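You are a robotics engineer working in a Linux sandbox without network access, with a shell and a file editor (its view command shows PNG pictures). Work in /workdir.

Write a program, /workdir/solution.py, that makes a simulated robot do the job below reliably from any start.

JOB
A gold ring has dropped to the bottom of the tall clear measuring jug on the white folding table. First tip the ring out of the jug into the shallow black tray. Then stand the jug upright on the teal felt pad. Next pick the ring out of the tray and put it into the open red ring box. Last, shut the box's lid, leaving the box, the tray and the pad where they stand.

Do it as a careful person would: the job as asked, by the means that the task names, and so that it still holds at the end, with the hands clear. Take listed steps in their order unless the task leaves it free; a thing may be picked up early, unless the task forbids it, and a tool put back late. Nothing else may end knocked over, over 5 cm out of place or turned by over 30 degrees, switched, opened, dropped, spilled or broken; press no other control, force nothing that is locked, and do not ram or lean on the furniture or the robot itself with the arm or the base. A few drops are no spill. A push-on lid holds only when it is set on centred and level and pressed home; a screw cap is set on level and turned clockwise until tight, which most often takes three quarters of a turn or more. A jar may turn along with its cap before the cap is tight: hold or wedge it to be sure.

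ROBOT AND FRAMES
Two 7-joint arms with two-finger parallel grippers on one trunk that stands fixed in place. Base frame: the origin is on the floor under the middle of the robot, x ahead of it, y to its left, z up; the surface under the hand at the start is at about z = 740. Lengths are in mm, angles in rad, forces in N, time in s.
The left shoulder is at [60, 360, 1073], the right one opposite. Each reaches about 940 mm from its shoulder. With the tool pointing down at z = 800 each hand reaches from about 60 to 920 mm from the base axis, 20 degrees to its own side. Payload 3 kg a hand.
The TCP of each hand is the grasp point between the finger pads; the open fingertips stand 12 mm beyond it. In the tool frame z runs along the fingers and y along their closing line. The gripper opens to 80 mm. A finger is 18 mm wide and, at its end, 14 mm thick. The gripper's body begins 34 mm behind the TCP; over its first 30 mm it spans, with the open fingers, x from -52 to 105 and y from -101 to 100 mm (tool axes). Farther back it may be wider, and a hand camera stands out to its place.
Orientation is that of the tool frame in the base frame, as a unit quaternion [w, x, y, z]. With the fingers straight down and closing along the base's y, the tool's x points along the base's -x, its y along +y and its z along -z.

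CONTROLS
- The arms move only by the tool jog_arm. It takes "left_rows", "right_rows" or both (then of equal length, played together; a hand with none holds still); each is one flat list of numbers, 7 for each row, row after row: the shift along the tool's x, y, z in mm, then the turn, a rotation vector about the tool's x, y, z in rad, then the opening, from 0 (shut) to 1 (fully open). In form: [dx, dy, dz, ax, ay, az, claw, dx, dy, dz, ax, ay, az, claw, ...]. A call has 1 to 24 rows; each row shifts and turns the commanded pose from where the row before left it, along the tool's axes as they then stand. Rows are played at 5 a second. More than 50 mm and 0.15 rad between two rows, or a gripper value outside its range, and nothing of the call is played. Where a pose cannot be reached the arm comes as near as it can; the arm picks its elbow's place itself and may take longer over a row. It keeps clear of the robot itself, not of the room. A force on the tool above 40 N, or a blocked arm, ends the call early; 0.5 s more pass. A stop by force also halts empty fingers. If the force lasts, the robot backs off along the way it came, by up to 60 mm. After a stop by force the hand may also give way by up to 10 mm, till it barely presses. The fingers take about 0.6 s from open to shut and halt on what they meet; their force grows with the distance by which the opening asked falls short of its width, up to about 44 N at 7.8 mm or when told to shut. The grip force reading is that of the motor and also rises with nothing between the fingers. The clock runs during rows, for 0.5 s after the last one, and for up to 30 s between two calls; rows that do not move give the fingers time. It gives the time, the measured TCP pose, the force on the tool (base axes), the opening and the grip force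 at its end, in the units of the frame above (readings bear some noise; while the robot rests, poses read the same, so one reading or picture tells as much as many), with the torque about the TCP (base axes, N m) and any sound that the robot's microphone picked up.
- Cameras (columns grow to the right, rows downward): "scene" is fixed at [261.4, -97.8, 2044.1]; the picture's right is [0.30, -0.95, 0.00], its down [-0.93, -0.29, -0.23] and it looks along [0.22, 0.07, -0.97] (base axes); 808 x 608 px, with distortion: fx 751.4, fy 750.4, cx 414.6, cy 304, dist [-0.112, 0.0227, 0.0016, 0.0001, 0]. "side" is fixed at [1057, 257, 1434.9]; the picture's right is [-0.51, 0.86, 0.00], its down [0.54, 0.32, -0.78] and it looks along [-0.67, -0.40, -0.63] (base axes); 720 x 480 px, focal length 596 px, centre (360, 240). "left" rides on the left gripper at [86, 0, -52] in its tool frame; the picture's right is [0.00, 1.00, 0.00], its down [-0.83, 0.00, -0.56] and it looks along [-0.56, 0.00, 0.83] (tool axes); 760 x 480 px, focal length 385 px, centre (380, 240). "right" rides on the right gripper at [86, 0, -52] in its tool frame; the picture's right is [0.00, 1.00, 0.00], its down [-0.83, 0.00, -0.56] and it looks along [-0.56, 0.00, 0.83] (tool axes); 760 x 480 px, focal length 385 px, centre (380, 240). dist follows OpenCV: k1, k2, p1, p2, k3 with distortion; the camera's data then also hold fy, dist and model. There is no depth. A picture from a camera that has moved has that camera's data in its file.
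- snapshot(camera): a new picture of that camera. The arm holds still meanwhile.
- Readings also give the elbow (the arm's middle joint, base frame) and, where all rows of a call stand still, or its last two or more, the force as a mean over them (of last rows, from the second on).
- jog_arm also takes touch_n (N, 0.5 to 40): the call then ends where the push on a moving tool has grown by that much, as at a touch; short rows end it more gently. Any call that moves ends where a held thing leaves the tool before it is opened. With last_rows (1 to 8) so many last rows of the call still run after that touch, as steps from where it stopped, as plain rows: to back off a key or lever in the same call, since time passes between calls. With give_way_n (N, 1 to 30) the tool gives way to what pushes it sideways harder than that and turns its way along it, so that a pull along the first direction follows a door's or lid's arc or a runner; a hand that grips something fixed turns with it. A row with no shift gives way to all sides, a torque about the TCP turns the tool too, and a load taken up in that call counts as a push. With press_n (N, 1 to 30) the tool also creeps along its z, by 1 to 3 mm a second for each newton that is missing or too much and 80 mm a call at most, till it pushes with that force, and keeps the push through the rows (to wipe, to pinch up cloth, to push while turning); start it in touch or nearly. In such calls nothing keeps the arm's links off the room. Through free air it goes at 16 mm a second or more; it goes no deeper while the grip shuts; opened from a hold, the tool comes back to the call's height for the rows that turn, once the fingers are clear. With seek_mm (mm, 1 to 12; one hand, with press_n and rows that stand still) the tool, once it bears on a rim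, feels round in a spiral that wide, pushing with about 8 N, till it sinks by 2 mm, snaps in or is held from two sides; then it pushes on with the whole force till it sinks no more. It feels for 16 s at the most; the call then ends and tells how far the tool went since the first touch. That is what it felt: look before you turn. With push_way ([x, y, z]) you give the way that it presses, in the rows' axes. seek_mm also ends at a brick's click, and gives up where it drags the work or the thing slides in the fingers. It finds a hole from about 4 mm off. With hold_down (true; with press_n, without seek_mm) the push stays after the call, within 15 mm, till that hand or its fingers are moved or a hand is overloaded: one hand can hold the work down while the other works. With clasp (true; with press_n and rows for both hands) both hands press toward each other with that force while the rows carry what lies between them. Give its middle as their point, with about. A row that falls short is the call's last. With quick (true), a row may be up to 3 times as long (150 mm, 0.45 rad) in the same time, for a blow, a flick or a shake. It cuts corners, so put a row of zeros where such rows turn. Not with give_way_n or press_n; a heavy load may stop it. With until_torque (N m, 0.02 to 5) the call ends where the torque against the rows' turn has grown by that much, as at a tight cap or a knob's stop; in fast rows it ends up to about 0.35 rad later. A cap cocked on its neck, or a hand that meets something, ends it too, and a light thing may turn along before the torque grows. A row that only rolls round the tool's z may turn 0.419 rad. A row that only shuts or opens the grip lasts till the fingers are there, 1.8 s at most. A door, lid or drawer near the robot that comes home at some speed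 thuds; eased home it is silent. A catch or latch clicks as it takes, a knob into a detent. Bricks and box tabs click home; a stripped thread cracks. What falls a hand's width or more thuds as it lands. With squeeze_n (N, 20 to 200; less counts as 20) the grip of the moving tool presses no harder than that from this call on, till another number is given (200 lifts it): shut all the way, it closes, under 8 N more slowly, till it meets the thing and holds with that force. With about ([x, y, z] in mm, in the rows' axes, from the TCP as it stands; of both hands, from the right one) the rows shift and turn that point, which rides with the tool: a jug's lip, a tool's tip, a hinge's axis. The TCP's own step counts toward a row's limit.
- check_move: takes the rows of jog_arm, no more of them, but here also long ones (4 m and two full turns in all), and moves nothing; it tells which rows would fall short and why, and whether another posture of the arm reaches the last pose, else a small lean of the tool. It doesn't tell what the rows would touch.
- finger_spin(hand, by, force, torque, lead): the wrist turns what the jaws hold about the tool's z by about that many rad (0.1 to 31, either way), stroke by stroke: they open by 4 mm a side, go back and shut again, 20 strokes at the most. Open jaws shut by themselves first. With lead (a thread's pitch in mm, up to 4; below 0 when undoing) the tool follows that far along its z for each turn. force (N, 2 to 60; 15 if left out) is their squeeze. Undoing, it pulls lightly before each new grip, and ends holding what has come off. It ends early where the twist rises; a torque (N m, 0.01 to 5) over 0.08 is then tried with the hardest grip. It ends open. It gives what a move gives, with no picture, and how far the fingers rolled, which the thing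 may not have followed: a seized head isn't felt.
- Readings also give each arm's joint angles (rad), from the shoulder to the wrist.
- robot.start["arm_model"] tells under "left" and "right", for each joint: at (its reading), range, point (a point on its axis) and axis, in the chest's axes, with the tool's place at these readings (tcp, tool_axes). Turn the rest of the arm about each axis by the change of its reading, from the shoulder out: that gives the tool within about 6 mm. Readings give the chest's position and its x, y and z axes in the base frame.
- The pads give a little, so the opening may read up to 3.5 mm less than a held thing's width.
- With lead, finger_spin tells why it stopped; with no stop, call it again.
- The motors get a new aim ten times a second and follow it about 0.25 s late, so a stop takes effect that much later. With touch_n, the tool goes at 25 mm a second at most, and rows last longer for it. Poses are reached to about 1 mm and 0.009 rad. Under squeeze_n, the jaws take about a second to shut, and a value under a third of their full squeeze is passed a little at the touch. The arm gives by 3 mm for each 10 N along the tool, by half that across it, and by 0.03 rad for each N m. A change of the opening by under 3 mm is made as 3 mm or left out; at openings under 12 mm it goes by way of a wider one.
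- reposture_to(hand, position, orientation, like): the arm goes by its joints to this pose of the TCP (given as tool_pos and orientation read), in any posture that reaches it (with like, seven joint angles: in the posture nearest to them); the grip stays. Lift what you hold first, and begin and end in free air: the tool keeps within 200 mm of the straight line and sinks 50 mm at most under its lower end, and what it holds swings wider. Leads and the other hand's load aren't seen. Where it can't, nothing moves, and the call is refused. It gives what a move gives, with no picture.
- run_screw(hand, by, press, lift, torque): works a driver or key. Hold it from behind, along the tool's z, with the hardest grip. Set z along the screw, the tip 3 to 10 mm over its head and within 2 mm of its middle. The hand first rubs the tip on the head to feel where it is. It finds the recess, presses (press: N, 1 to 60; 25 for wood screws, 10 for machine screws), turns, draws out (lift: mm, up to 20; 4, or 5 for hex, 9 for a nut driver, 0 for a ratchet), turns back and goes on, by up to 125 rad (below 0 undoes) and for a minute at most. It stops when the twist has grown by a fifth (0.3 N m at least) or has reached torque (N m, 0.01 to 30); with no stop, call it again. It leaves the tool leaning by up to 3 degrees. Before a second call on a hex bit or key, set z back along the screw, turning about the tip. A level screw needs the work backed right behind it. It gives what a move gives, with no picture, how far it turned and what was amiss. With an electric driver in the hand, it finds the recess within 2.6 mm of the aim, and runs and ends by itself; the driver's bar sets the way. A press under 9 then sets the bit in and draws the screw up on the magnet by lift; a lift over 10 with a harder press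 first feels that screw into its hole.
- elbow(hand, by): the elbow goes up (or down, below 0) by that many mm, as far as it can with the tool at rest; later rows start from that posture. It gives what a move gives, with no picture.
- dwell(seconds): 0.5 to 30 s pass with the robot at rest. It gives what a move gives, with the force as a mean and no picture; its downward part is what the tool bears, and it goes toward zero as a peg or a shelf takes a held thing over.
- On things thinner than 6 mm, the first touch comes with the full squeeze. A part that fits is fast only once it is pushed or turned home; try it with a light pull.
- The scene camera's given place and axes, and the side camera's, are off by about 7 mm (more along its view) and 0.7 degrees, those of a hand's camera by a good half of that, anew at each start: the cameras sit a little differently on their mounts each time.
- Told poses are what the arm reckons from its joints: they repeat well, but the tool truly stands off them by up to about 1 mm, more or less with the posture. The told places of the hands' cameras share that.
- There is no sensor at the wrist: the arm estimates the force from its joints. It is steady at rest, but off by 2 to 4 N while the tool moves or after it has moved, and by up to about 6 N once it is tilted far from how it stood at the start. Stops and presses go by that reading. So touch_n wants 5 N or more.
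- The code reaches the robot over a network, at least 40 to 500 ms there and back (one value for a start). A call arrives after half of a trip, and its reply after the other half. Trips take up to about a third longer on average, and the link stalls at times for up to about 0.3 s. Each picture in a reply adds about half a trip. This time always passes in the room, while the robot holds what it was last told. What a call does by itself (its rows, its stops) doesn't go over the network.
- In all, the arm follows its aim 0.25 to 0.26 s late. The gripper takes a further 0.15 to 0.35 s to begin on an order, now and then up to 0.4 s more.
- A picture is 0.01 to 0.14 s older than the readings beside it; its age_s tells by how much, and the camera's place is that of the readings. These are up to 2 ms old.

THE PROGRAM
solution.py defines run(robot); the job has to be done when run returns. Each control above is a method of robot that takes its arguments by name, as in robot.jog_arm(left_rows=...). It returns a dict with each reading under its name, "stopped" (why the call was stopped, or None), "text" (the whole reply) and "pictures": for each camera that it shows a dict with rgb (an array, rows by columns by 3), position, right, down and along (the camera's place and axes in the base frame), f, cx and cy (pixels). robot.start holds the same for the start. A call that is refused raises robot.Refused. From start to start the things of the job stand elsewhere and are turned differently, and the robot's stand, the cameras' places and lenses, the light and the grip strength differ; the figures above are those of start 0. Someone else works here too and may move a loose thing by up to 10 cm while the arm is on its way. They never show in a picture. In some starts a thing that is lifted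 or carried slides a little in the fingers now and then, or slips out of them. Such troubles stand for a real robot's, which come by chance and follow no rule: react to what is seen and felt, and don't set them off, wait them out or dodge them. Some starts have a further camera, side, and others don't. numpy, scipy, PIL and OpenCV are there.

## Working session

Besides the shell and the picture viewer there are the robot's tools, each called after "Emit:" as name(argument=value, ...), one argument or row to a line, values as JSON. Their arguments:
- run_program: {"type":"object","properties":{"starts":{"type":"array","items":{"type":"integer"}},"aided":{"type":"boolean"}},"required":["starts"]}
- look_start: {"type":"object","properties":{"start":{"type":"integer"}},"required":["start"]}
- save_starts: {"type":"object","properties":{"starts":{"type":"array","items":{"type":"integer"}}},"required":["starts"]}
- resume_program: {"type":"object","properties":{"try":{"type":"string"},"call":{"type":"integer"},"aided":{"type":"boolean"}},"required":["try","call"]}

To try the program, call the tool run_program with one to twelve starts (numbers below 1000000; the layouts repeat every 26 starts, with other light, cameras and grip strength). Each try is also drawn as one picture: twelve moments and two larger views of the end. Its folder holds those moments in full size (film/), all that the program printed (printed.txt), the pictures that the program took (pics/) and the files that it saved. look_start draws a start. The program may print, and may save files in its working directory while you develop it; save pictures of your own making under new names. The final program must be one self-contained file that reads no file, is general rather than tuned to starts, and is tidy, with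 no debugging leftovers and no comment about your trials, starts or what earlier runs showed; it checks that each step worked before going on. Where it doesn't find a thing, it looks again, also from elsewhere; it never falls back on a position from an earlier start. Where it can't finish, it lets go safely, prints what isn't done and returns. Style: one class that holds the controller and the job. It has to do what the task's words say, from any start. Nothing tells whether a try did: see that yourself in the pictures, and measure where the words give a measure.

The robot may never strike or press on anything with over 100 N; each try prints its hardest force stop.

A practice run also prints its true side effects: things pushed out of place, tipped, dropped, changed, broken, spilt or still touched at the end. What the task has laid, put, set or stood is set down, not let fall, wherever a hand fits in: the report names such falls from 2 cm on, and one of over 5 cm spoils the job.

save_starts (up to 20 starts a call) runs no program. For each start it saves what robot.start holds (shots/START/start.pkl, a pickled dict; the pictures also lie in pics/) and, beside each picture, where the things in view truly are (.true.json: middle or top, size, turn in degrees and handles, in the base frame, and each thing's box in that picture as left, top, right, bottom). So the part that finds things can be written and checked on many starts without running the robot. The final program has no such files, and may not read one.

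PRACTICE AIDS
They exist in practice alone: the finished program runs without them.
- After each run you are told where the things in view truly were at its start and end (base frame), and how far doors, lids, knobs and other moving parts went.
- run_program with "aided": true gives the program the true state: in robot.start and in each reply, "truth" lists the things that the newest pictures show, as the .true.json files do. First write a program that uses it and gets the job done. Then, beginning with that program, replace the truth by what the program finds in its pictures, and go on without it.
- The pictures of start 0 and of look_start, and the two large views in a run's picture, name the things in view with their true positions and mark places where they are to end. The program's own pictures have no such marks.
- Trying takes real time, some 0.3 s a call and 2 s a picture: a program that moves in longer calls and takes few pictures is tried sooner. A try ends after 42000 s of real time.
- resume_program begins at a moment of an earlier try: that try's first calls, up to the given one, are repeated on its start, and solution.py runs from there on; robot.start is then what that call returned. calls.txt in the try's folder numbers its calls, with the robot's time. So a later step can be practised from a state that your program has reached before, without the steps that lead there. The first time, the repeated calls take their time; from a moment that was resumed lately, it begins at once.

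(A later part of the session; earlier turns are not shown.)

```bash
cd /workdir && sed -n 830,1220p solution.py
```

```text
    def joints(self, hand):
        return np.array(self.state[hand + "_joint angles"])

    def width(self, hand):
        return self.state[hand + "_grip_width"]

    def rows(self, hand, path, step, turn):
        """The rows of jog_arm for a path, each with at most this step and this turn."""
        rows, here = [], self.tool(hand)
        for goal in path:
            distance, angle = apart(here, goal)
            count = max(math.ceil(distance / step), math.ceil(angle / turn), 1)
            start = here
            for index in range(1, count + 1):
                there = between(start[None], goal[None], index / count)[0]
                change = np.linalg.inv(here) @ there
                rows.append([*change[:3, 3].tolist(), *Rotation.from_matrix(change[:3, :3]).as_rotvec().tolist(),
                             self.asked[hand] / FULL_OPENING])
                here = there
        return rows

    def move(self, hand, path, step=30.0, turn=0.12, **options):
        """Take the tool along straight lines through the poses; tell whether it got to the last."""
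        rows = self.rows(hand, path, step, turn)
        for first in range(0, len(rows), 24):
            if self.call("jog_arm", **{hand + "_rows": sum(rows[first:first + 24], [])}, **options)["stopped"]:
                return False
        return apart(self.tool(hand), path[-1])[0] < 6

    def creep(self, hand, goal, force=9.0, step=4.0):
        """Move slowly till the goal or a touch; tell whether the goal was reached."""
        for _ in range(3):
            before = self.tool(hand)
            if self.move(hand, [goal], step, turn=0.03, touch_n=force):
                return True
            if apart(before, self.tool(hand))[0] < 4:
                break
        return False

    def grip(self, hand, opening, squeeze=200.0):
        self.asked[hand] = float(opening)
        self.call("jog_arm", **{hand + "_rows": [0.0] * 6 + [self.asked[hand] / FULL_OPENING]}, squeeze_n=squeeze)
        return self.width(hand)

    def shot(self, hand):
        self.call("dwell", seconds=0.5)
        return self.call("snapshot", camera=hand)["pictures"][hand], self.tool(hand), self.width(hand)

    def view(self, hand):
        return make_view(*self.shot(hand), self.mounts[hand])

    # -------------------------------------------------------------------------------- planning

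    def gaps(self, hand, trail, opening, hold=None, ignore=(), parking=False):
        """For each posture, the least gap to the things, the clutter and the other arm as it will wait.
        The clutter is mapped larger than it is, so a slight overlap with it counts as a very small gap."""
        other = OTHER[hand]
        arm, joints = self.arms[other], self.joints(other)
        if other != self.busy and not parking:
            joints = postures(arm, frame(PARKING[other])[None] @ pointing_down(0))[0][0]
        things = [whole_arm(arm, joints, self.hold if other == self.busy else None) + (0, 0, 0, ARM_MARGIN)]
        for part, kind in (("jug", "jug"), ("tray", "tray"), ("box", "box"), ("lid", "box")):
            if kind in self.places and part not in ignore and not (part == "jug" and self.hold is not None):
                things.append(thing_balls(part, self.places[kind], self.lid))
        known, mapped = (clearance(self.arms[hand], trail, obstacles, opening, hold)
                         for obstacles in (np.vstack(things), balls(filled(self.clutter), 8)))
        return np.minimum(known, np.maximum(mapped, (mapped + 14) / 4))

    def rank(self, hand, paths, costs, opening, hold=None, ignore=(), from_here=False):
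        """The paths that the arm can follow clear of things, as plans, the best first."""
        arm, paths = self.arms[hand], np.array(paths)
        if from_here:
            start = np.tile(self.tool(hand), (len(paths), 1, 1, 1))
            trail, slack = follow(arm, np.tile(self.joints(hand), (len(paths), 1)), np.hstack([start, paths]))
            steps = np.linspace(trail[:, :-1], trail[:, 1:], 5)[1:]
            trail = steps.transpose(1, 2, 0, 3).reshape(len(paths), -1, 7)
        else:
            joints, first = postures(arm, paths[:, 0])
            trail, slack = follow(arm, joints, paths)
            slack = np.minimum(slack, first)
        usable = np.flatnonzero(slack > 0.02)
        if not len(usable):
            return []
        gaps = self.gaps(hand, trail[usable].reshape(-1, 7), opening, hold, ignore)
        ease = np.minimum(60 * slack, 20) - 8 * np.maximum(np.abs(trail[..., 2]).max(1) - 0.8, 0) - costs
        plans = [SimpleNamespace(hand=hand, index=index, path=list(paths[index]), joints=trail[index, 0],
                                 opening=opening, cost=costs[index], gap=gap,
                                 score=min(gap, 35) + 2 * min(gap, 12) + ease[index])
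                 for index, gap in zip(usable, gaps.reshape(len(usable), -1).min(1)) if gap > 0]
        return sorted(plans, key=lambda plan: -plan.score)

    def best(self, plans, purpose):
        if not plans:
            raise RuntimeError(f"there is no clear way to {purpose}")
        return max(plans, key=lambda plan: plan.score)

    def fresh(self, plans, purpose):
        """The best plan, where one counts for less that is much like an earlier choice."""
        for plan, earlier in itertools.product(plans, self.chosen):
            distance, angle = apart(plan.path[-1], earlier.path[-1])
            plan.score -= 25 * (plan.hand == earlier.hand and distance < 15 and angle < 0.6)
        self.chosen.append(self.best(plans, purpose))
        return self.chosen[-1]

    def reachable(self, plans, purpose):
        """The best of some plans from the present pose that the robot itself finds in reach."""
        for plan in plans[:12]:
            rows = self.rows(plan.hand, plan.path, 400, 0.8)[:24]
            if "short" not in self.robot.check_move(**{plan.hand + "_rows": sum(rows, [])})["text"]:
                return plan
        return self.best(plans, purpose)

    def travel(self, hand, goal, joints, parking=False):
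        """Go up, across by the joints and down to the goal, no higher than is needed."""
        if not parking:
            self.park(OTHER[hand])
        arm, ends = self.arms[hand], np.array([self.tool(hand), goal])
        known = np.array([self.joints(hand), joints])
        inward = (arm.points[0] - ends[:, :3, 3]) * (1, 1, 0)
        inward /= np.linalg.norm(inward, axis=1, keepdims=True)
        ways = []
        levels = (0, 860, 920, 990, 1060, 1130) if self.places else (1120,)
        for level, slant in itertools.product(levels, (0, 0.5, 1)):
            rise = np.maximum(level - ends[:, 2, 3], 0)
            tops = ends.copy()
            tops[:, :3, 3] += rise[:, None] * (Z + slant * inward)
            high, slack = inverse(arm, tops, known, 12)
            trail = np.vstack([np.linspace(known[0], high[0], 6)[1:], np.linspace(high[0], high[1], 60),
                               np.linspace(high[1], known[1], 6)[:-1]])
            gap = self.gaps(hand, trail, self.width(hand), parking=parking).min()
            ways.append((min(gap, 30) - 0.01 * rise.sum() * (1 + slant) - 100 * (slack.min() < 0), tops, high))
        _, tops, high = max(ways, key=lambda way: way[0])
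        if apart(tops[0], ends[0])[0] > 3:
            self.move(hand, [tops[0]])
        self.reposture(hand, tops[1], high[1], 2)
        if apart(self.tool(hand), goal)[0] > 5:
            self.move(hand, [goal])

    def reposture(self, hand, goal, joints, splits):
        """Go to the goal by the joints; a refused move is made in two halves."""
        x, y, z, w = Rotation.from_matrix(goal[:3, :3]).as_quat().tolist()
        try:
            if self.call("reposture_to", hand=hand, position=goal[:3, 3].tolist(), orientation=[w, x, y, z],
                         like=joints.tolist())["stopped"]:
                raise RuntimeError(f"the {hand} arm was stopped on its way")
        except self.robot.Refused:
            if not splits:
                raise
            halfway = (self.joints(hand) + joints) / 2
            self.reposture(hand, forward(self.arms[hand], halfway[None])[0][0], halfway, splits - 1)
            self.reposture(hand, goal, joints, splits - 1)

    def park(self, hand):
        """Take a hand out of the way, unless it is at work."""
        goal = frame(PARKING[hand]) @ pointing_down(0)
        if hand != self.busy and apart(self.tool(hand), goal)[0] > 20:
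            self.travel(hand, goal, postures(self.arms[hand], goal[None])[0][0], parking=True)

    # --------------------------------------------------------------------------------- looking

    def look(self, target, distance, earlier=(), slant=0 * Z):
        """A view down at the target by a free hand, if there is one, from somewhere other than the
        earlier views. It is best turned from the vertical by slant, one way or the other."""
        options = list(itertools.product((0, 130) if self.busy else (0,), range(0, 360, 30), leans(14, 28, 40)))
        poses = np.array([aimed(target, distance + extra, yaw * DEG, lean) for extra, yaw, lean in options])
        cameras = poses @ CAMERA
        costs = np.array([60 * np.linalg.norm([lean - slant, lean + slant], axis=1).min() + 0.15 * extra
                          for extra, _, lean in options])
        for view in filter(None, earlier):
            shift, angle = apart(cameras, view.pose)
            costs += 0.4 * np.maximum(120 - shift, 0) + 10 * np.maximum(1 - angle, 0)
        if self.busy:
            around = target + np.vstack([circle(radius, 0)[::4] for radius in (30, 80)])
            blockers = whole_arm(self.arms[self.busy], self.joints(self.busy), self.hold)
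            costs += 150 * hidden_share(cameras[:, :3, 3], around, blockers)
        plans = [plan for hand in HANDS if hand != self.busy
                 for plan in self.rank(hand, poses[:, None], costs, self.width(hand))]
        plans.sort(key=lambda plan: 2 * np.abs(plan.joints - self.joints(plan.hand)).sum() - plan.score)
        for plan in plans[:20:4]:
            try:
                self.travel(plan.hand, plan.path[0], plan.joints)
            except self.robot.Refused:
                continue
            return self.view(plan.hand)
        return None

    def match(self, view, kind):
        """The score and the place of the best match for a thing. In doubt, it has stayed where it was."""
        if kind not in self.places:
            return find_thing(view, kind, self.lid)
        if kind == "jug":
            view = copy.copy(view)
            view.pose = raised(view.pose, TABLE - self.jug_pose()[2, 3])
        near, anywhere = refine(view, kind, [self.places[kind]], self.lid), find_thing(view, kind, self.lid)
        return near if near[0] > anywhere[0] - 0.03 else anywhere

    def note(self, kind, score, place):
        """Keep a thing's place if the match is good, or fair and where the thing was seen before."""
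        again = kind in self.places and np.linalg.norm((place - self.places[kind]) * (1, 1, 60)) < 7
        if score < GOOD_MATCH[kind] * (0.7 if again else 1):
            return False
        self.places[kind] = place
        self.clutter = without(self.clutter, kind, place)
        return True

    def looks(self, kind, earlier=(), slant=0 * Z):
        """Views of where a thing was last seen, from different sides, and then of all the table."""
        height, distance = {"jug": (90, 340), "box": (40, 300)}.get(kind, (0, 380))
        views = list(earlier)
        for spot in ([self.places[kind][:2]] * 3 if kind in self.places else []) + SEARCH_SPOTS:
            view = self.look(np.r_[spot, TABLE + height], distance + 70 * bool(views), views[-2:], slant)
            if view:
                views.append(view)
                yield view

    def find(self, kind, earlier=()):
        """Note where a thing stands, and give the view that shows it. A doubtful match gets a closer look."""
        for view in self.looks(kind, earlier):
            score, place = self.match(view, kind)
            if self.note(kind, score, place):
                return view
            if score > 0.7 * GOOD_MATCH[kind]:
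                view = self.look(np.r_[place[:2], TABLE + 50], 360, [view])
                if view and self.note(kind, *self.match(view, kind)):
                    return view
        raise RuntimeError(f"the {kind} can't be found")

    def stayed(self, kind, tolerance):
        """Whether the other hand's camera finds the thing where the busy hand is heading."""
        before = self.places[kind]
        self.find(kind)
        self.park(OTHER[self.busy])
        turned = math.sin(self.places[kind][2] - before[2])
        return np.linalg.norm((self.places[kind] - before)[:2]) < tolerance and abs(turned) < 0.15

    def box_stayed(self, hand):
        """Whether the hand's own camera shows the box close to its place, which is then refined."""
        return self.note("box", *refine(self.view(hand), "box", [self.places["box"]], self.lid, 0.45))

    def survey(self):
        """Find the things and map the clutter, each time from slightly different stations."""
        views, offset = [], 12 * min(self.count["survey"], 2) * heading(2.4 * self.count["survey"])
        self.count["survey"] += 1
        for hand, stations in SURVEY.items():
            shots = []
            for *position, tilt in stations:
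                pose = aimed(position + offset, 0, 0, -tilt * DEG * Y)
                self.travel(hand, pose, postures(self.arms[hand], pose[None])[0][0])
                shots.append(self.shot(hand))
            if hand not in self.mounts:
                self.mounts[hand] = calibrate([picture for picture, _, _ in shots], self.width(hand))
            views += [make_view(*shot, self.mounts[hand]) for shot in shots]
        for kind in THINGS:
            self.note(kind, *max((self.match(view, kind) for view in views[:7]), key=lambda match: match[0]))
        self.clutter = find_clutter(views, self.places)
        self.first_views = self.first_views or views
        for kind in THINGS:
            if kind not in self.places:
                self.find(kind)
        if self.spare_spot is None:
            self.spare_spot = self.places["jug"]
        return True

    # ------------------------------------------------------------------------------------- jug

    def jug_pose(self):
        if self.hold is not None:
            return self.tool(self.busy) @ np.linalg.inv(self.hold)
        jug = on_table(self.places["jug"])
        return raised(jug, PAD_TOP * ("pad" in self.places and within(self.places["pad"], PAD_HALF, jug[:3, 3])))

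    def holding_jug(self):
        """Whether the jug is still between the fingers; if not, the hand backs off and looks for it."""
        if self.hold is not None and self.width(self.busy) < HANDLE_WIDTH - 8:
            self.places["jug"] = place_of(self.jug_pose())
            self.release(self.busy, 66)
            self.find("jug")
        return self.hold is not None

    def hold_kept(self):
        """Whether the jug still sits in the fingers as noted; if it has turned in them, that is noted."""
        if not self.holding_jug():
            return False
        slide = jug_slide(self.view(self.busy), self.jug_pose())
        if slide is not None:
            self.hold = np.linalg.inv(slide) @ self.hold
        return slide is None

    def release(self, hand, opening):
        self.grip(hand, opening)
        self.busy = self.hold = None
        self.move(hand, [backed(self.tool(hand), 70)], step=18)

    def pours(self, start, hold):
        """Paths of the tool that take the jug from a pose to the tray, upright for a share of the way,
        then tip it and bring it back to a safe tilt."""
        tray, extra = self.places["tray"], 8 * min(self.count["pour"], 2)
        paths, costs = [], []
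        for yaw, lift, share in itertools.product(np.arange(0, 360, 15) * DEG, (45, 75, 145), (0, 0.7)):
            pour, lifted = pour_path(tray, yaw, lift, extra), no_lower(start, TABLE + lift)
            carried = frame(share * (pour[0] - lifted)[:3, 3] * (1, 1, 0)) @ lifted
            paths.append([lifted, carried, *pour, pour[1], pour[0]] @ hold)
            costs.append(12 * math.sin(yaw - tray[2]) ** 2 + 0.3 * lift - 20 * share + 5 * apart(start, pour[0])[1])
        return np.array(paths), np.array(costs)

    def set_downs(self, start, hold, spot=None):
        """Paths of the tool that take the jug from a pose to its stand on the pad, or else on a spot
        of the table, and leave it."""
        (x, y, _), height = (self.places["pad"], PAD_TOP) if spot is None else (spot, 0)
        paths, costs = [], []
        for yaw, lift in itertools.product(np.arange(0, 360, 15) * DEG, (55, 85, 145, 180)):
            stand = on_table((x, y, yaw), height)
            paths.append([no_lower(start, TABLE + lift) @ hold, raised(stand, lift) @ hold, stand @ hold,
                          backed(stand @ hold, 70)])
            costs.append(0.15 * lift + 5 * apart(start, stand)[1])
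        return np.array(paths), np.array(costs)

    def take_jug(self, errands):
        """Take the jug by its handle, with a hand and a hold that suit the errand."""
        jug, plans = self.jug_pose(), []
        for hand, side, lean in itertools.product(HANDS, (0, math.pi), (45, 30, 58)):
            hold = frame(JUG_HOLD) @ pointing_down(side, -lean * DEG * Y)
            paths, costs = errands(jug, hold)
            approach = np.tile([backed(jug @ hold, 70), jug @ hold], (len(paths), 1, 1, 1))
            for plan in self.rank(hand, np.hstack([approach, paths]), costs + 0.4 * abs(lean - 45),
                                  HANDLE_WIDTH, hold, ignore=["jug"])[:1]:
                plan.hold = hold
                plans.append(plan)
        plan = self.best(plans, "take the jug")
        self.grip(plan.hand, 66)
        self.travel(plan.hand, plan.path[0], plan.joints)
        self.busy = plan.hand
        if not self.stayed("jug", 12):
            self.busy = None
            return False
        if self.creep(plan.hand, self.jug_pose() @ plan.hold):
            if abs(self.grip(plan.hand, 0) - HANDLE_WIDTH) < 4:
                self.hold = plan.hold
                return True
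        self.release(plan.hand, 66)
        self.find("jug")
        return False

    def carry(self, errands, purpose, *details):
        """The best path of the tool for the held jug, from where it is now."""
        self.park(OTHER[self.busy])
        paths, costs = errands(self.jug_pose(), self.hold, *details)
        plans = self.rank(self.busy, paths, costs, HANDLE_WIDTH, self.hold, from_here=True)
        return self.reachable(plans, purpose).path

    def pour(self):
        """Tip the jug over the tray, and tell whether it got that far."""
        if not self.holding_jug() and not self.take_jug(self.pours):
            return False
        hand, path = self.busy, self.carry(self.pours, "tip the jug over the tray")
        arrived = self.move(hand, path[:3], step=22, turn=0.08)
        if not (self.hold_kept() and arrived and self.stayed("tray", 10)):
            return False
        self.ring_spot = self.places["tray"][:2]
        self.count["pour"] += 1
        if self.move(hand, path[3:5], step=14, turn=0.08):
            self.move(hand, path[5:8], step=5, turn=0.03, touch_n=14)
        if self.holding_jug():
            self.move(hand, path[8:], step=22, turn=0.1)
        return True

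    def empty_jug(self):
        """Pour the ring into the tray. If three pours don't show it there, it is sought and fetched into it."""
        if self.ring is None and not self.pour():
            return False
        if self.ring_in("tray"):
            return True
        if self.count["pour"] >= 3 and self.ring_astray():
            self.let_go()
            if self.take_ring():
                self.set_ring_down(self.places["tray"])
            return self.ring_in("tray")
        self.ring = None
        return False

    def set_jug_down(self, spot=None):
        """Stand the held jug on the pad, or else on a spot of the table; tell whether it was let go there."""
        hand, path = self.busy, self.carry(self.set_downs, "set the jug down", spot)
        arrived = self.move(hand, path[:2], step=22, turn=0.08)
        if not (self.hold_kept() and arrived and (spot is not None or self.stayed("pad", 6))):
            return False
        self.move(hand, [raised(path[2], 20)], step=15)
        self.creep(hand, raised(path[2], -8), force=5)
        self.places["jug"] = place_of(self.jug_pose())
        self.release(hand, 60)
```

```bash
cd /workdir && sed -n 1220,1580p solution.py; ls runs/040_start150
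```

```text
        self.release(hand, 60)
        return True

    def jug_on_pad(self):
        self.note("pad", *self.match(self.find("jug"), "pad"))
        return within(self.places["pad"], PAD_PLAY, self.jug_pose()[:3, 3])

    def stand_jug(self):
        return (self.holding_jug() or self.take_jug(self.set_downs)) and self.set_jug_down() and self.jug_on_pad()

    # ------------------------------------------------------------------------------------ ring

    def rings(self, view, spot, reach, floor, clutter=()):
        """The rings in a view, less the box's gold clasp, a ring still in the jug, gold on the clutter
        and gold that was there before the jug was emptied."""
        clasp = apply(on_table(self.places["box"]) @ lid_frame(self.lid), [3 * Z - 64 * X])
        decoys = np.vstack([balls(clasp, 15), balls(apply(self.jug_pose(), circle(18, 12)[::8]), 28), *clutter])
        return [ring for ring in find_rings(view, spot, reach, floor)
                if not hidden_share(view.pose[None, :3, 3], ring.middle[None], decoys)[0]
                and sum(shows_gold(first, ring.middle) for first in self.first_views) < 3]

    def bed(self, point):
        """What lies under a point, and the height of its floor."""
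        for kind, (half, floor) in RING_BEDS.items():
            if within(self.places[kind], half, point):
                return kind, floor
        return "table", 0.0

    def ring_in(self, kind):
        """Whether one of three looks shows the ring in the tray, or in the box; it is then noted."""
        (half, floor), views = RING_BEDS[kind], []
        for _ in range(3):
            views.append(self.find(kind, views))
            for ring in self.rings(views[-1], self.places[kind], 1.3 * half[0] + 15, floor):
                if self.bed(ring.middle)[0] == kind:
                    self.ring = ring
                    return True
        return False

    def ring_at(self, spot):
        """Whether two looks from different sides show the ring lying at one point near a spot; it is then noted."""
        views, rings = [], []
        for _ in range(3):
            views.append(self.look(spot, 280, views))
            for ring in self.rings(views[-1], spot, 35, self.bed(spot)[1])[:1] if views[-1] else []:
                if any(np.linalg.norm(ring.middle - other.middle) < 6 for other in rings):
                    self.ring = ring
                    return True
                rings.append(ring)
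        return False

    def ring_astray(self):
        """Whether a search of the table, outward from where the ring was last, finds it."""
        spots = sorted([self.ring_spot, *SEARCH_SPOTS], key=lambda spot: np.linalg.norm(spot - self.ring_spot))
        for slant, spot in itertools.product((0 * Z, 28 * DEG * X), spots):
            view = self.look(np.r_[spot, TABLE], 380, slant=slant)
            if view and any(self.ring_at(glimpse.middle)
                            for glimpse in self.rings(view, spot, 250, 0, balls(self.clutter, 20))):
                return True
        return False

    def picks(self, hand):
        """Plans to pinch the ring beside its gem, with no wall of the tray between the fingers or
        between the hand's camera and the ring."""
        ring, tray = self.ring, on_table(self.places["tray"])
        local, inside = unapply(tray, ring.middle)[:2], self.bed(ring.middle)[0] == "tray"
        spare = TRAY_HALF - np.abs(local)
        inward = -np.sign(local) * np.maximum(np.clip(19 - spare, 0, 2), 15 - spare)
        spot = ring.middle + inside * tray[:3, :2] @ inward
        wall, plans = thing_balls("tray", self.places["tray"], self.lid) + (0, 0, 0, 9), []
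        for opening in (42, 32):
            paths, costs = [], []
            for yaw, lean in itertools.product(range(0, 360, 10), (0, -15, 15, -28, 28)):
                tool = pointing_down(self.places["tray"][2] + yaw * DEG) @ spin(lean * DEG * Y)
                pinch = tips_at(tool, opening, spot, ring.floor + 2.5, 0.45)
                tips = pinch[:3, 3] + tip_corners(tool, opening)
                if all(within(self.places["tray"], TRAY_HALF, tip) == inside for tip in tips):
                    paths.append([raised(pinch, 55), raised(pinch, 25), pinch])
                    hidden = hidden_share((paths[-1][0] @ CAMERA)[None, :3, 3], ring.middle[None], wall)[0]
                    on_gem = abs(tool[:3, 1] @ ring.gem) > 0.55
                    costs.append(abs(lean) + 2 * (42 - opening) + 25 * on_gem + 20 * hidden)
            plans += self.rank(hand, paths, costs, opening) if paths else []
        return plans

    def deposits(self, hand, width):
        """Plans to bring the pinched ring to the box's mouth, clear of the lid."""
        box = self.places["box"]
        paths, costs = [], []
        for yaw, lean, height in itertools.product(range(0, 360, 15), leans(10, 20, 30, 40), (1, 10, 21)):
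            tool = spin(box[2] * Z) @ pointing_down(yaw * DEG, lean)
            mouth = tips_at(tool, width, apply(on_table(box), -3 * X), BOX_RIM + height)
            paths.append([frame(-15 * heading(box[2])) @ backed(mouth, 50), backed(mouth, 20), mouth])
            over_rim = apply(mouth, TIP * Z)[2] - TABLE - BOX_RIM
            costs.append(3 * over_rim + 10 * np.linalg.norm(lean) + 45 * (height > 10))
        return self.rank(hand, paths, costs, width + 5, ignore=["box"])

    def topple_ring(self):
        """Tip the ring from its edge onto its face with the shut fingers; tell whether there was room for that."""
        ring, bed, paths, costs = self.ring, self.bed(self.ring.middle)[0], [], []
        height = BOX_RIM + 3 if bed == "box" else ring.floor + 13
        for way, yaw, lean in itertools.product((ring.axis, -ring.axis), np.arange(4) * math.pi / 2, leans(20)):
            tool = pointing_down(math.atan2(way[1], way[0]) + yaw, lean)
            corners = tip_corners(tool, 0)
            front = ((corners - corners.mean(0)) @ way).max()
            start, end = (tips_at(tool, 0, ring.middle + (shift - front) * way, height) for shift in (-11, 10))
            landing = ring.middle + 17 * way + circle(RING_OUTER + 2, 0)[::4]
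            astray = np.mean([self.bed(point)[0] != bed for point in landing])
            if bed == "box" or not astray:
                paths.append([raised(start, 50), start, end, raised(end, 50)])
                costs.append(6 * np.ptp(corners[:, 2]) + 40 * astray)
        plans = [plan for hand in HANDS if paths for plan in self.rank(hand, paths, costs, 0)]
        if not plans:
            return False
        plan = self.fresh(plans, "lay the ring flat")
        self.grip(plan.hand, 0)
        self.travel(plan.hand, plan.path[0], plan.joints)
        _, start, end, away = plan.path
        if self.move(plan.hand, [raised(start, 20)], step=12) and self.creep(plan.hand, start, force=7):
            self.move(plan.hand, [end], step=4)
        self.move(plan.hand, [away], step=12)
        return True

    def hooks(self, hand):
        """Plans to dip the corner of a fingertip into the ring and draw it halfway to the tray's middle."""
        ring, tray, paths, costs = self.ring, self.places["tray"], [], []
        pull = frame(np.r_[tray[:2] - ring.middle[:2], 0] / 2)
        for yaw, roll, pitch in itertools.product(range(0, 360, 15), (-16, -12, 12, 16), (-20, -14, 14, 20)):
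            tool = pointing_down(tray[2] + yaw * DEG) @ spin((roll * X + pitch * Y) * DEG)
            dip = tips_at(tool, FULL_OPENING, ring.middle, ring.floor + RING_HEIGHT - 2, 1.0)
            tips = apply(dip, np.vstack([grid(*block.T) for block in finger_blocks(FULL_OPENING)]))
            if all(within(tray, np.subtract(TRAY_HALF, 4), tip) for tip in tips[tips[:, 2] < TABLE + TRAY_RIM]):
                paths.append([raised(dip, 50), raised(dip, 25), dip, pull @ dip])
                costs.append(-4 * abs(roll) - abs(pitch))
        return self.rank(hand, paths, costs, FULL_OPENING) if paths else []

    def hook_ring(self):
        """Draw the ring away from the tray's walls. The finger doesn't bear on it, or the tray would go along."""
        plan = self.fresh([plan for hand in HANDS for plan in self.hooks(hand)], "draw the ring off the tray's walls")
        hand, (above, close, dip, end) = plan.hand, plan.path
        self.grip(hand, FULL_OPENING)
        self.travel(hand, above, plan.joints)
        if self.move(hand, [close], step=12) and not self.creep(hand, raised(dip, -8), force=6, step=2):
            seated = raised(self.tool(hand), 0.7)
            self.move(hand, [seated, end @ np.linalg.inv(dip) @ seated], step=4)
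        self.move(hand, [raised(self.tool(hand), 50)], step=12)

    def ring_shift(self, hand):
        """The small shift from the ring's noted place to where the hand over it sees it, if it does.
        A ring that seems to lie otherwise than noted is partly hidden, and gives no better place."""
        for ring in self.rings(self.view(hand), self.ring.middle, 30, self.ring.floor):
            if np.linalg.norm(ring.middle - self.ring.middle) < 14:
                return frame((ring.middle - self.ring.middle) * (ring.flat == self.ring.flat))
        return None

    def take_ring(self):
        """Pinch the noted ring, if possible with a hand that also reaches the box.
        Where the tray's walls leave the fingers no room, the ring is only drawn away from them."""
        onward = {hand: self.deposits(hand, 2 * RING_OUTER) for hand in HANDS}
        if not any(onward.values()):
            raise RuntimeError("there is no clear way into the box")
        plans = [plan for hand in HANDS for plan in self.picks(hand)]
        if self.bed(self.ring.middle)[0] == "tray" and all(plan.gap < 6 for plan in plans):
            self.hook_ring()
            return False
        for plan in plans:
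            plan.score += max((deposit.score - 3 * np.abs(deposit.joints - plan.joints).sum()
                               for deposit in onward[plan.hand][:20]), default=-1000)
        plan = self.fresh(plans, "pick up the ring")
        hand = plan.hand
        self.grip(hand, plan.opening)
        self.travel(hand, plan.path[0], plan.joints)
        shift = self.ring_shift(hand)
        if shift is None:
            return False
        _, close, pinch = shift @ plan.path
        self.move(hand, [close], step=12)
        if self.creep(hand, pinch, force=7):
            self.grip(hand, 0, RING_SQUEEZE)
        self.move(hand, [no_lower(close, RING_CARRY)], step=12)
        self.busy = hand
        return self.holding_ring()

    def holding_ring(self):
        """Whether the ring is still between the fingers; if it has left them, the spot is noted."""
        if self.busy and self.hold is None and not (self.asked[self.busy] == 0 and self.width(self.busy) > 3):
            self.ring_spot, self.busy = self.tool(self.busy)[:2, 3], None
        return self.busy is not None and self.hold is None

    def carry_ring(self, plans, purpose):
        """Take the held ring to the start of one of some plans, by the lowest straight way that is
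        clear or else by the joints, and give that plan's path."""
        hand, best = self.busy, self.best(plans, purpose)
        self.park(OTHER[hand])
        here, paths, costs = self.tool(hand), [], []
        for plan, extra in itertools.product(plans[:80], (0, 30, 70)):
            paths.append([no_lower(here, RING_CARRY + extra), no_lower(plan.path[0], RING_CARRY + extra), *plan.path])
            costs.append(plan.cost + 0.3 * extra + 3 * apart(here, plan.path[0])[1])
        ways = self.rank(hand, paths, costs, best.opening, ignore=["box"], from_here=True)
        if ways and ways[0].score > best.score - 35:
            path = self.reachable(ways, purpose).path
            self.move(hand, path[:3], step=25, turn=0.1)
            return path[2:]
        self.travel(hand, best.path[0], best.joints)
        return best.path

    def lay_ring(self, hand, above, close, end):
        """Take the ring down from above, and let it go if the fingers get to the end."""
        if self.move(hand, [close], step=12):
            self.creep(hand, end, force=7)
        if apart(self.tool(hand), end)[0] < 8:
            self.grip(hand, self.width(hand) + 5, RING_SQUEEZE)
        self.move(hand, [close, above], step=12)

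    def set_ring_down(self, spot):
        """Lay the held ring in the tray or on the table."""
        hand, width, floor = self.busy, self.width(self.busy), self.bed(on_table(spot)[:3, 3])[1]
        options = list(itertools.product(np.arange(0, 360, 30) * DEG, leans(15, 30)))
        ends = [tips_at(pointing_down(*option), width, spot, floor + 5) for option in options]
        plans = self.rank(hand, [[raised(end, 50), raised(end, 20), end] for end in ends],
                          [60 * np.linalg.norm(lean) for _, lean in options], width + 5)
        path = self.carry_ring(plans, "lay the ring down")
        if self.holding_ring():
            self.lay_ring(hand, *path)

    def bring_ring(self):
        """Lay the held ring in the box, or else where the jug first stood, for the other hand."""
        hand, planned = self.busy, on_table(self.places["box"])
        plans = self.deposits(hand, self.width(hand))
        if not plans:
            self.set_ring_down(self.spare_spot)
            return
        path = self.carry_ring(plans, "bring the ring to the box")
        if self.holding_ring() and apart(self.tool(hand), path[0])[0] < 8:
            if self.box_stayed(hand) or self.stayed("box", 6):
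                self.lay_ring(hand, *on_table(self.places["box"]) @ np.linalg.inv(planned) @ path)

    def box_ring(self):
        """Put the ring flat into the box. A ring on its edge is first laid flat, if need be in the tray's middle."""
        if not self.holding_ring():
            if not (self.ring_in("tray") or self.ring_in("box") or self.ring_astray()):
                raise RuntimeError("the ring can't be found")
            self.ring_spot = self.ring.middle[:2]
            if not self.ring.flat:
                if not self.topple_ring() and self.take_ring():
                    self.set_ring_down(self.places["tray"])
                return False
            if self.bed(self.ring.middle)[0] == "box":
                return True
            if not self.take_ring():
                return False
        self.bring_ring()
        return not self.holding_ring() and self.ring_in("box") and self.ring.flat

    # ------------------------------------------------------------------------------------- lid

    def push_lid(self):
        """Take the lid one stage further, and tell whether it was then felt and seen to be shut."""
        box, steep, home = on_table(self.places["box"]), self.lid > LID_STEEP, False
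        pushes, paths, costs = [], [], []
        for yaw, lean in itertools.product(np.arange(0, 360, 15) * DEG, leans(10, 20, 30)):
            tool = pointing_down(yaw, lean)
            push = lid_path(tool, self.lid, 2 + min(self.count["roll"], 2))
            if push:
                pushes.append(push)
                paths.append(box @ np.array([raised(push[0], 45), push[0], push[len(push) // 2], push[-1]]))
                backward = steep * max(tool[0, 2], 0)
                costs.append(15 * math.cos(yaw) ** 2 + 30 * np.linalg.norm(lean) + 400 * backward ** 2)
        plans = [plan for hand in HANDS for plan in self.rank(hand, paths, costs, 0, ignore=["box", "lid"])]
        plan = self.fresh(plans, "shut the lid")
        hand = plan.hand
        self.grip(hand, 0)
        self.travel(hand, plan.path[0], plan.joints)
        if self.box_stayed(hand):
            push = on_table(self.places["box"]) @ pushes[plan.index]
            self.move(hand, [raised(push[0], 10)], step=10)
            if steep:
                self.move(hand, push, step=6)
                self.count["roll"] += 1
            elif self.move(hand, [*push[:-3], raised(push[-1], 7)], step=6, touch_n=20):
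                home = self.press(hand, push[-1])
            self.move(hand, [raised(self.tool(hand), 60)], step=12)
        self.grip(hand, FULL_OPENING)
        return self.find_lid() < 15 * DEG and home

    def press(self, hand, goal):
        """Press down, harder if need be, and tell whether the tool stopped at the goal's height."""
        for force in (9, 22):
            self.creep(hand, raised(goal, -12), force, step=1.5)
            if abs(self.tool(hand)[2, 3] - goal[2, 3]) < 3.5:
                return True
        return False

    def find_lid(self):
        """Look at the box, and note its place and how far its lid stands open."""
        angles = np.linspace(0, LID_OPEN, 11)
        for view in self.looks("box", slant=40 * DEG * heading(self.places["box"][2])):
            matches = [refine(view, "box", [self.places["box"]], angle) for angle in angles]
            if max(score for score, _ in matches) < GOOD_MATCH["box"]:
                matches = [find_thing(view, "box", angle) for angle in angles]
            best = np.argmax([score for score, _ in matches])
            if self.note("box", *matches[best]):
                self.lid = angles[best]
                return self.lid
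        raise RuntimeError("the box can't be found")

    def shut_lid(self):
        if self.lid > LID_STEEP:
            self.push_lid()
        return self.lid <= LID_STEEP and self.push_lid()

    # ------------------------------------------------------------------------------- whole job

    def let_go(self):
        """Stand a held jug where it was taken from, or lay a held ring in the tray, and take the hands away."""
        if self.holding_jug():
            in_the_way = self.ring and np.linalg.norm((self.ring.middle - self.places["jug"])[:2]) < 130
            self.set_jug_down(None if in_the_way else self.places["jug"])
        if self.holding_ring():
            self.set_ring_down(self.places["tray"])
        free = not (self.holding_jug() or self.holding_ring())
        for hand in HANDS:
            self.park(hand)
        return free

    def manage(self, step):
        """Try a step till it has worked. Where it gets stuck, the hands let go and look over the table anew."""
        stuck = 0
        for _ in range(ATTEMPTS):
            try:
                if stuck and self.let_go() and step != self.survey:
                    self.survey()
                if step():
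                    return True
                stuck = 0
            except Exception as trouble:
                print("Held up:", trouble)
                stuck += 1
                if stuck == 3:
                    break
        return False

    def run(self):
        """Do the steps in their order as far as they work, take the hands away and report."""
        steps = [(self.survey, "find the things"),
                 (self.empty_jug, "tip the ring into the tray"),
                 (self.stand_jug, "stand the jug on the pad"),
                 (self.box_ring, "put the ring into the box"),
                 (self.shut_lid, "shut the lid"),
                 (lambda: self.jug_on_pad() or self.stand_jug(), "see that the jug still stands on the pad")]
        undone = [name for _, name in itertools.dropwhile(lambda step: self.manage(step[0]), steps)]
        if not self.manage(self.let_go):
            undone.append("take the hands away")
        print("Not done: " + "; ".join(undone) if undone else "The job is done.")


def run(robot):
    RingJob(robot).run()
calls.txt
film
film.png
pics
printed.txt
solution.py
```

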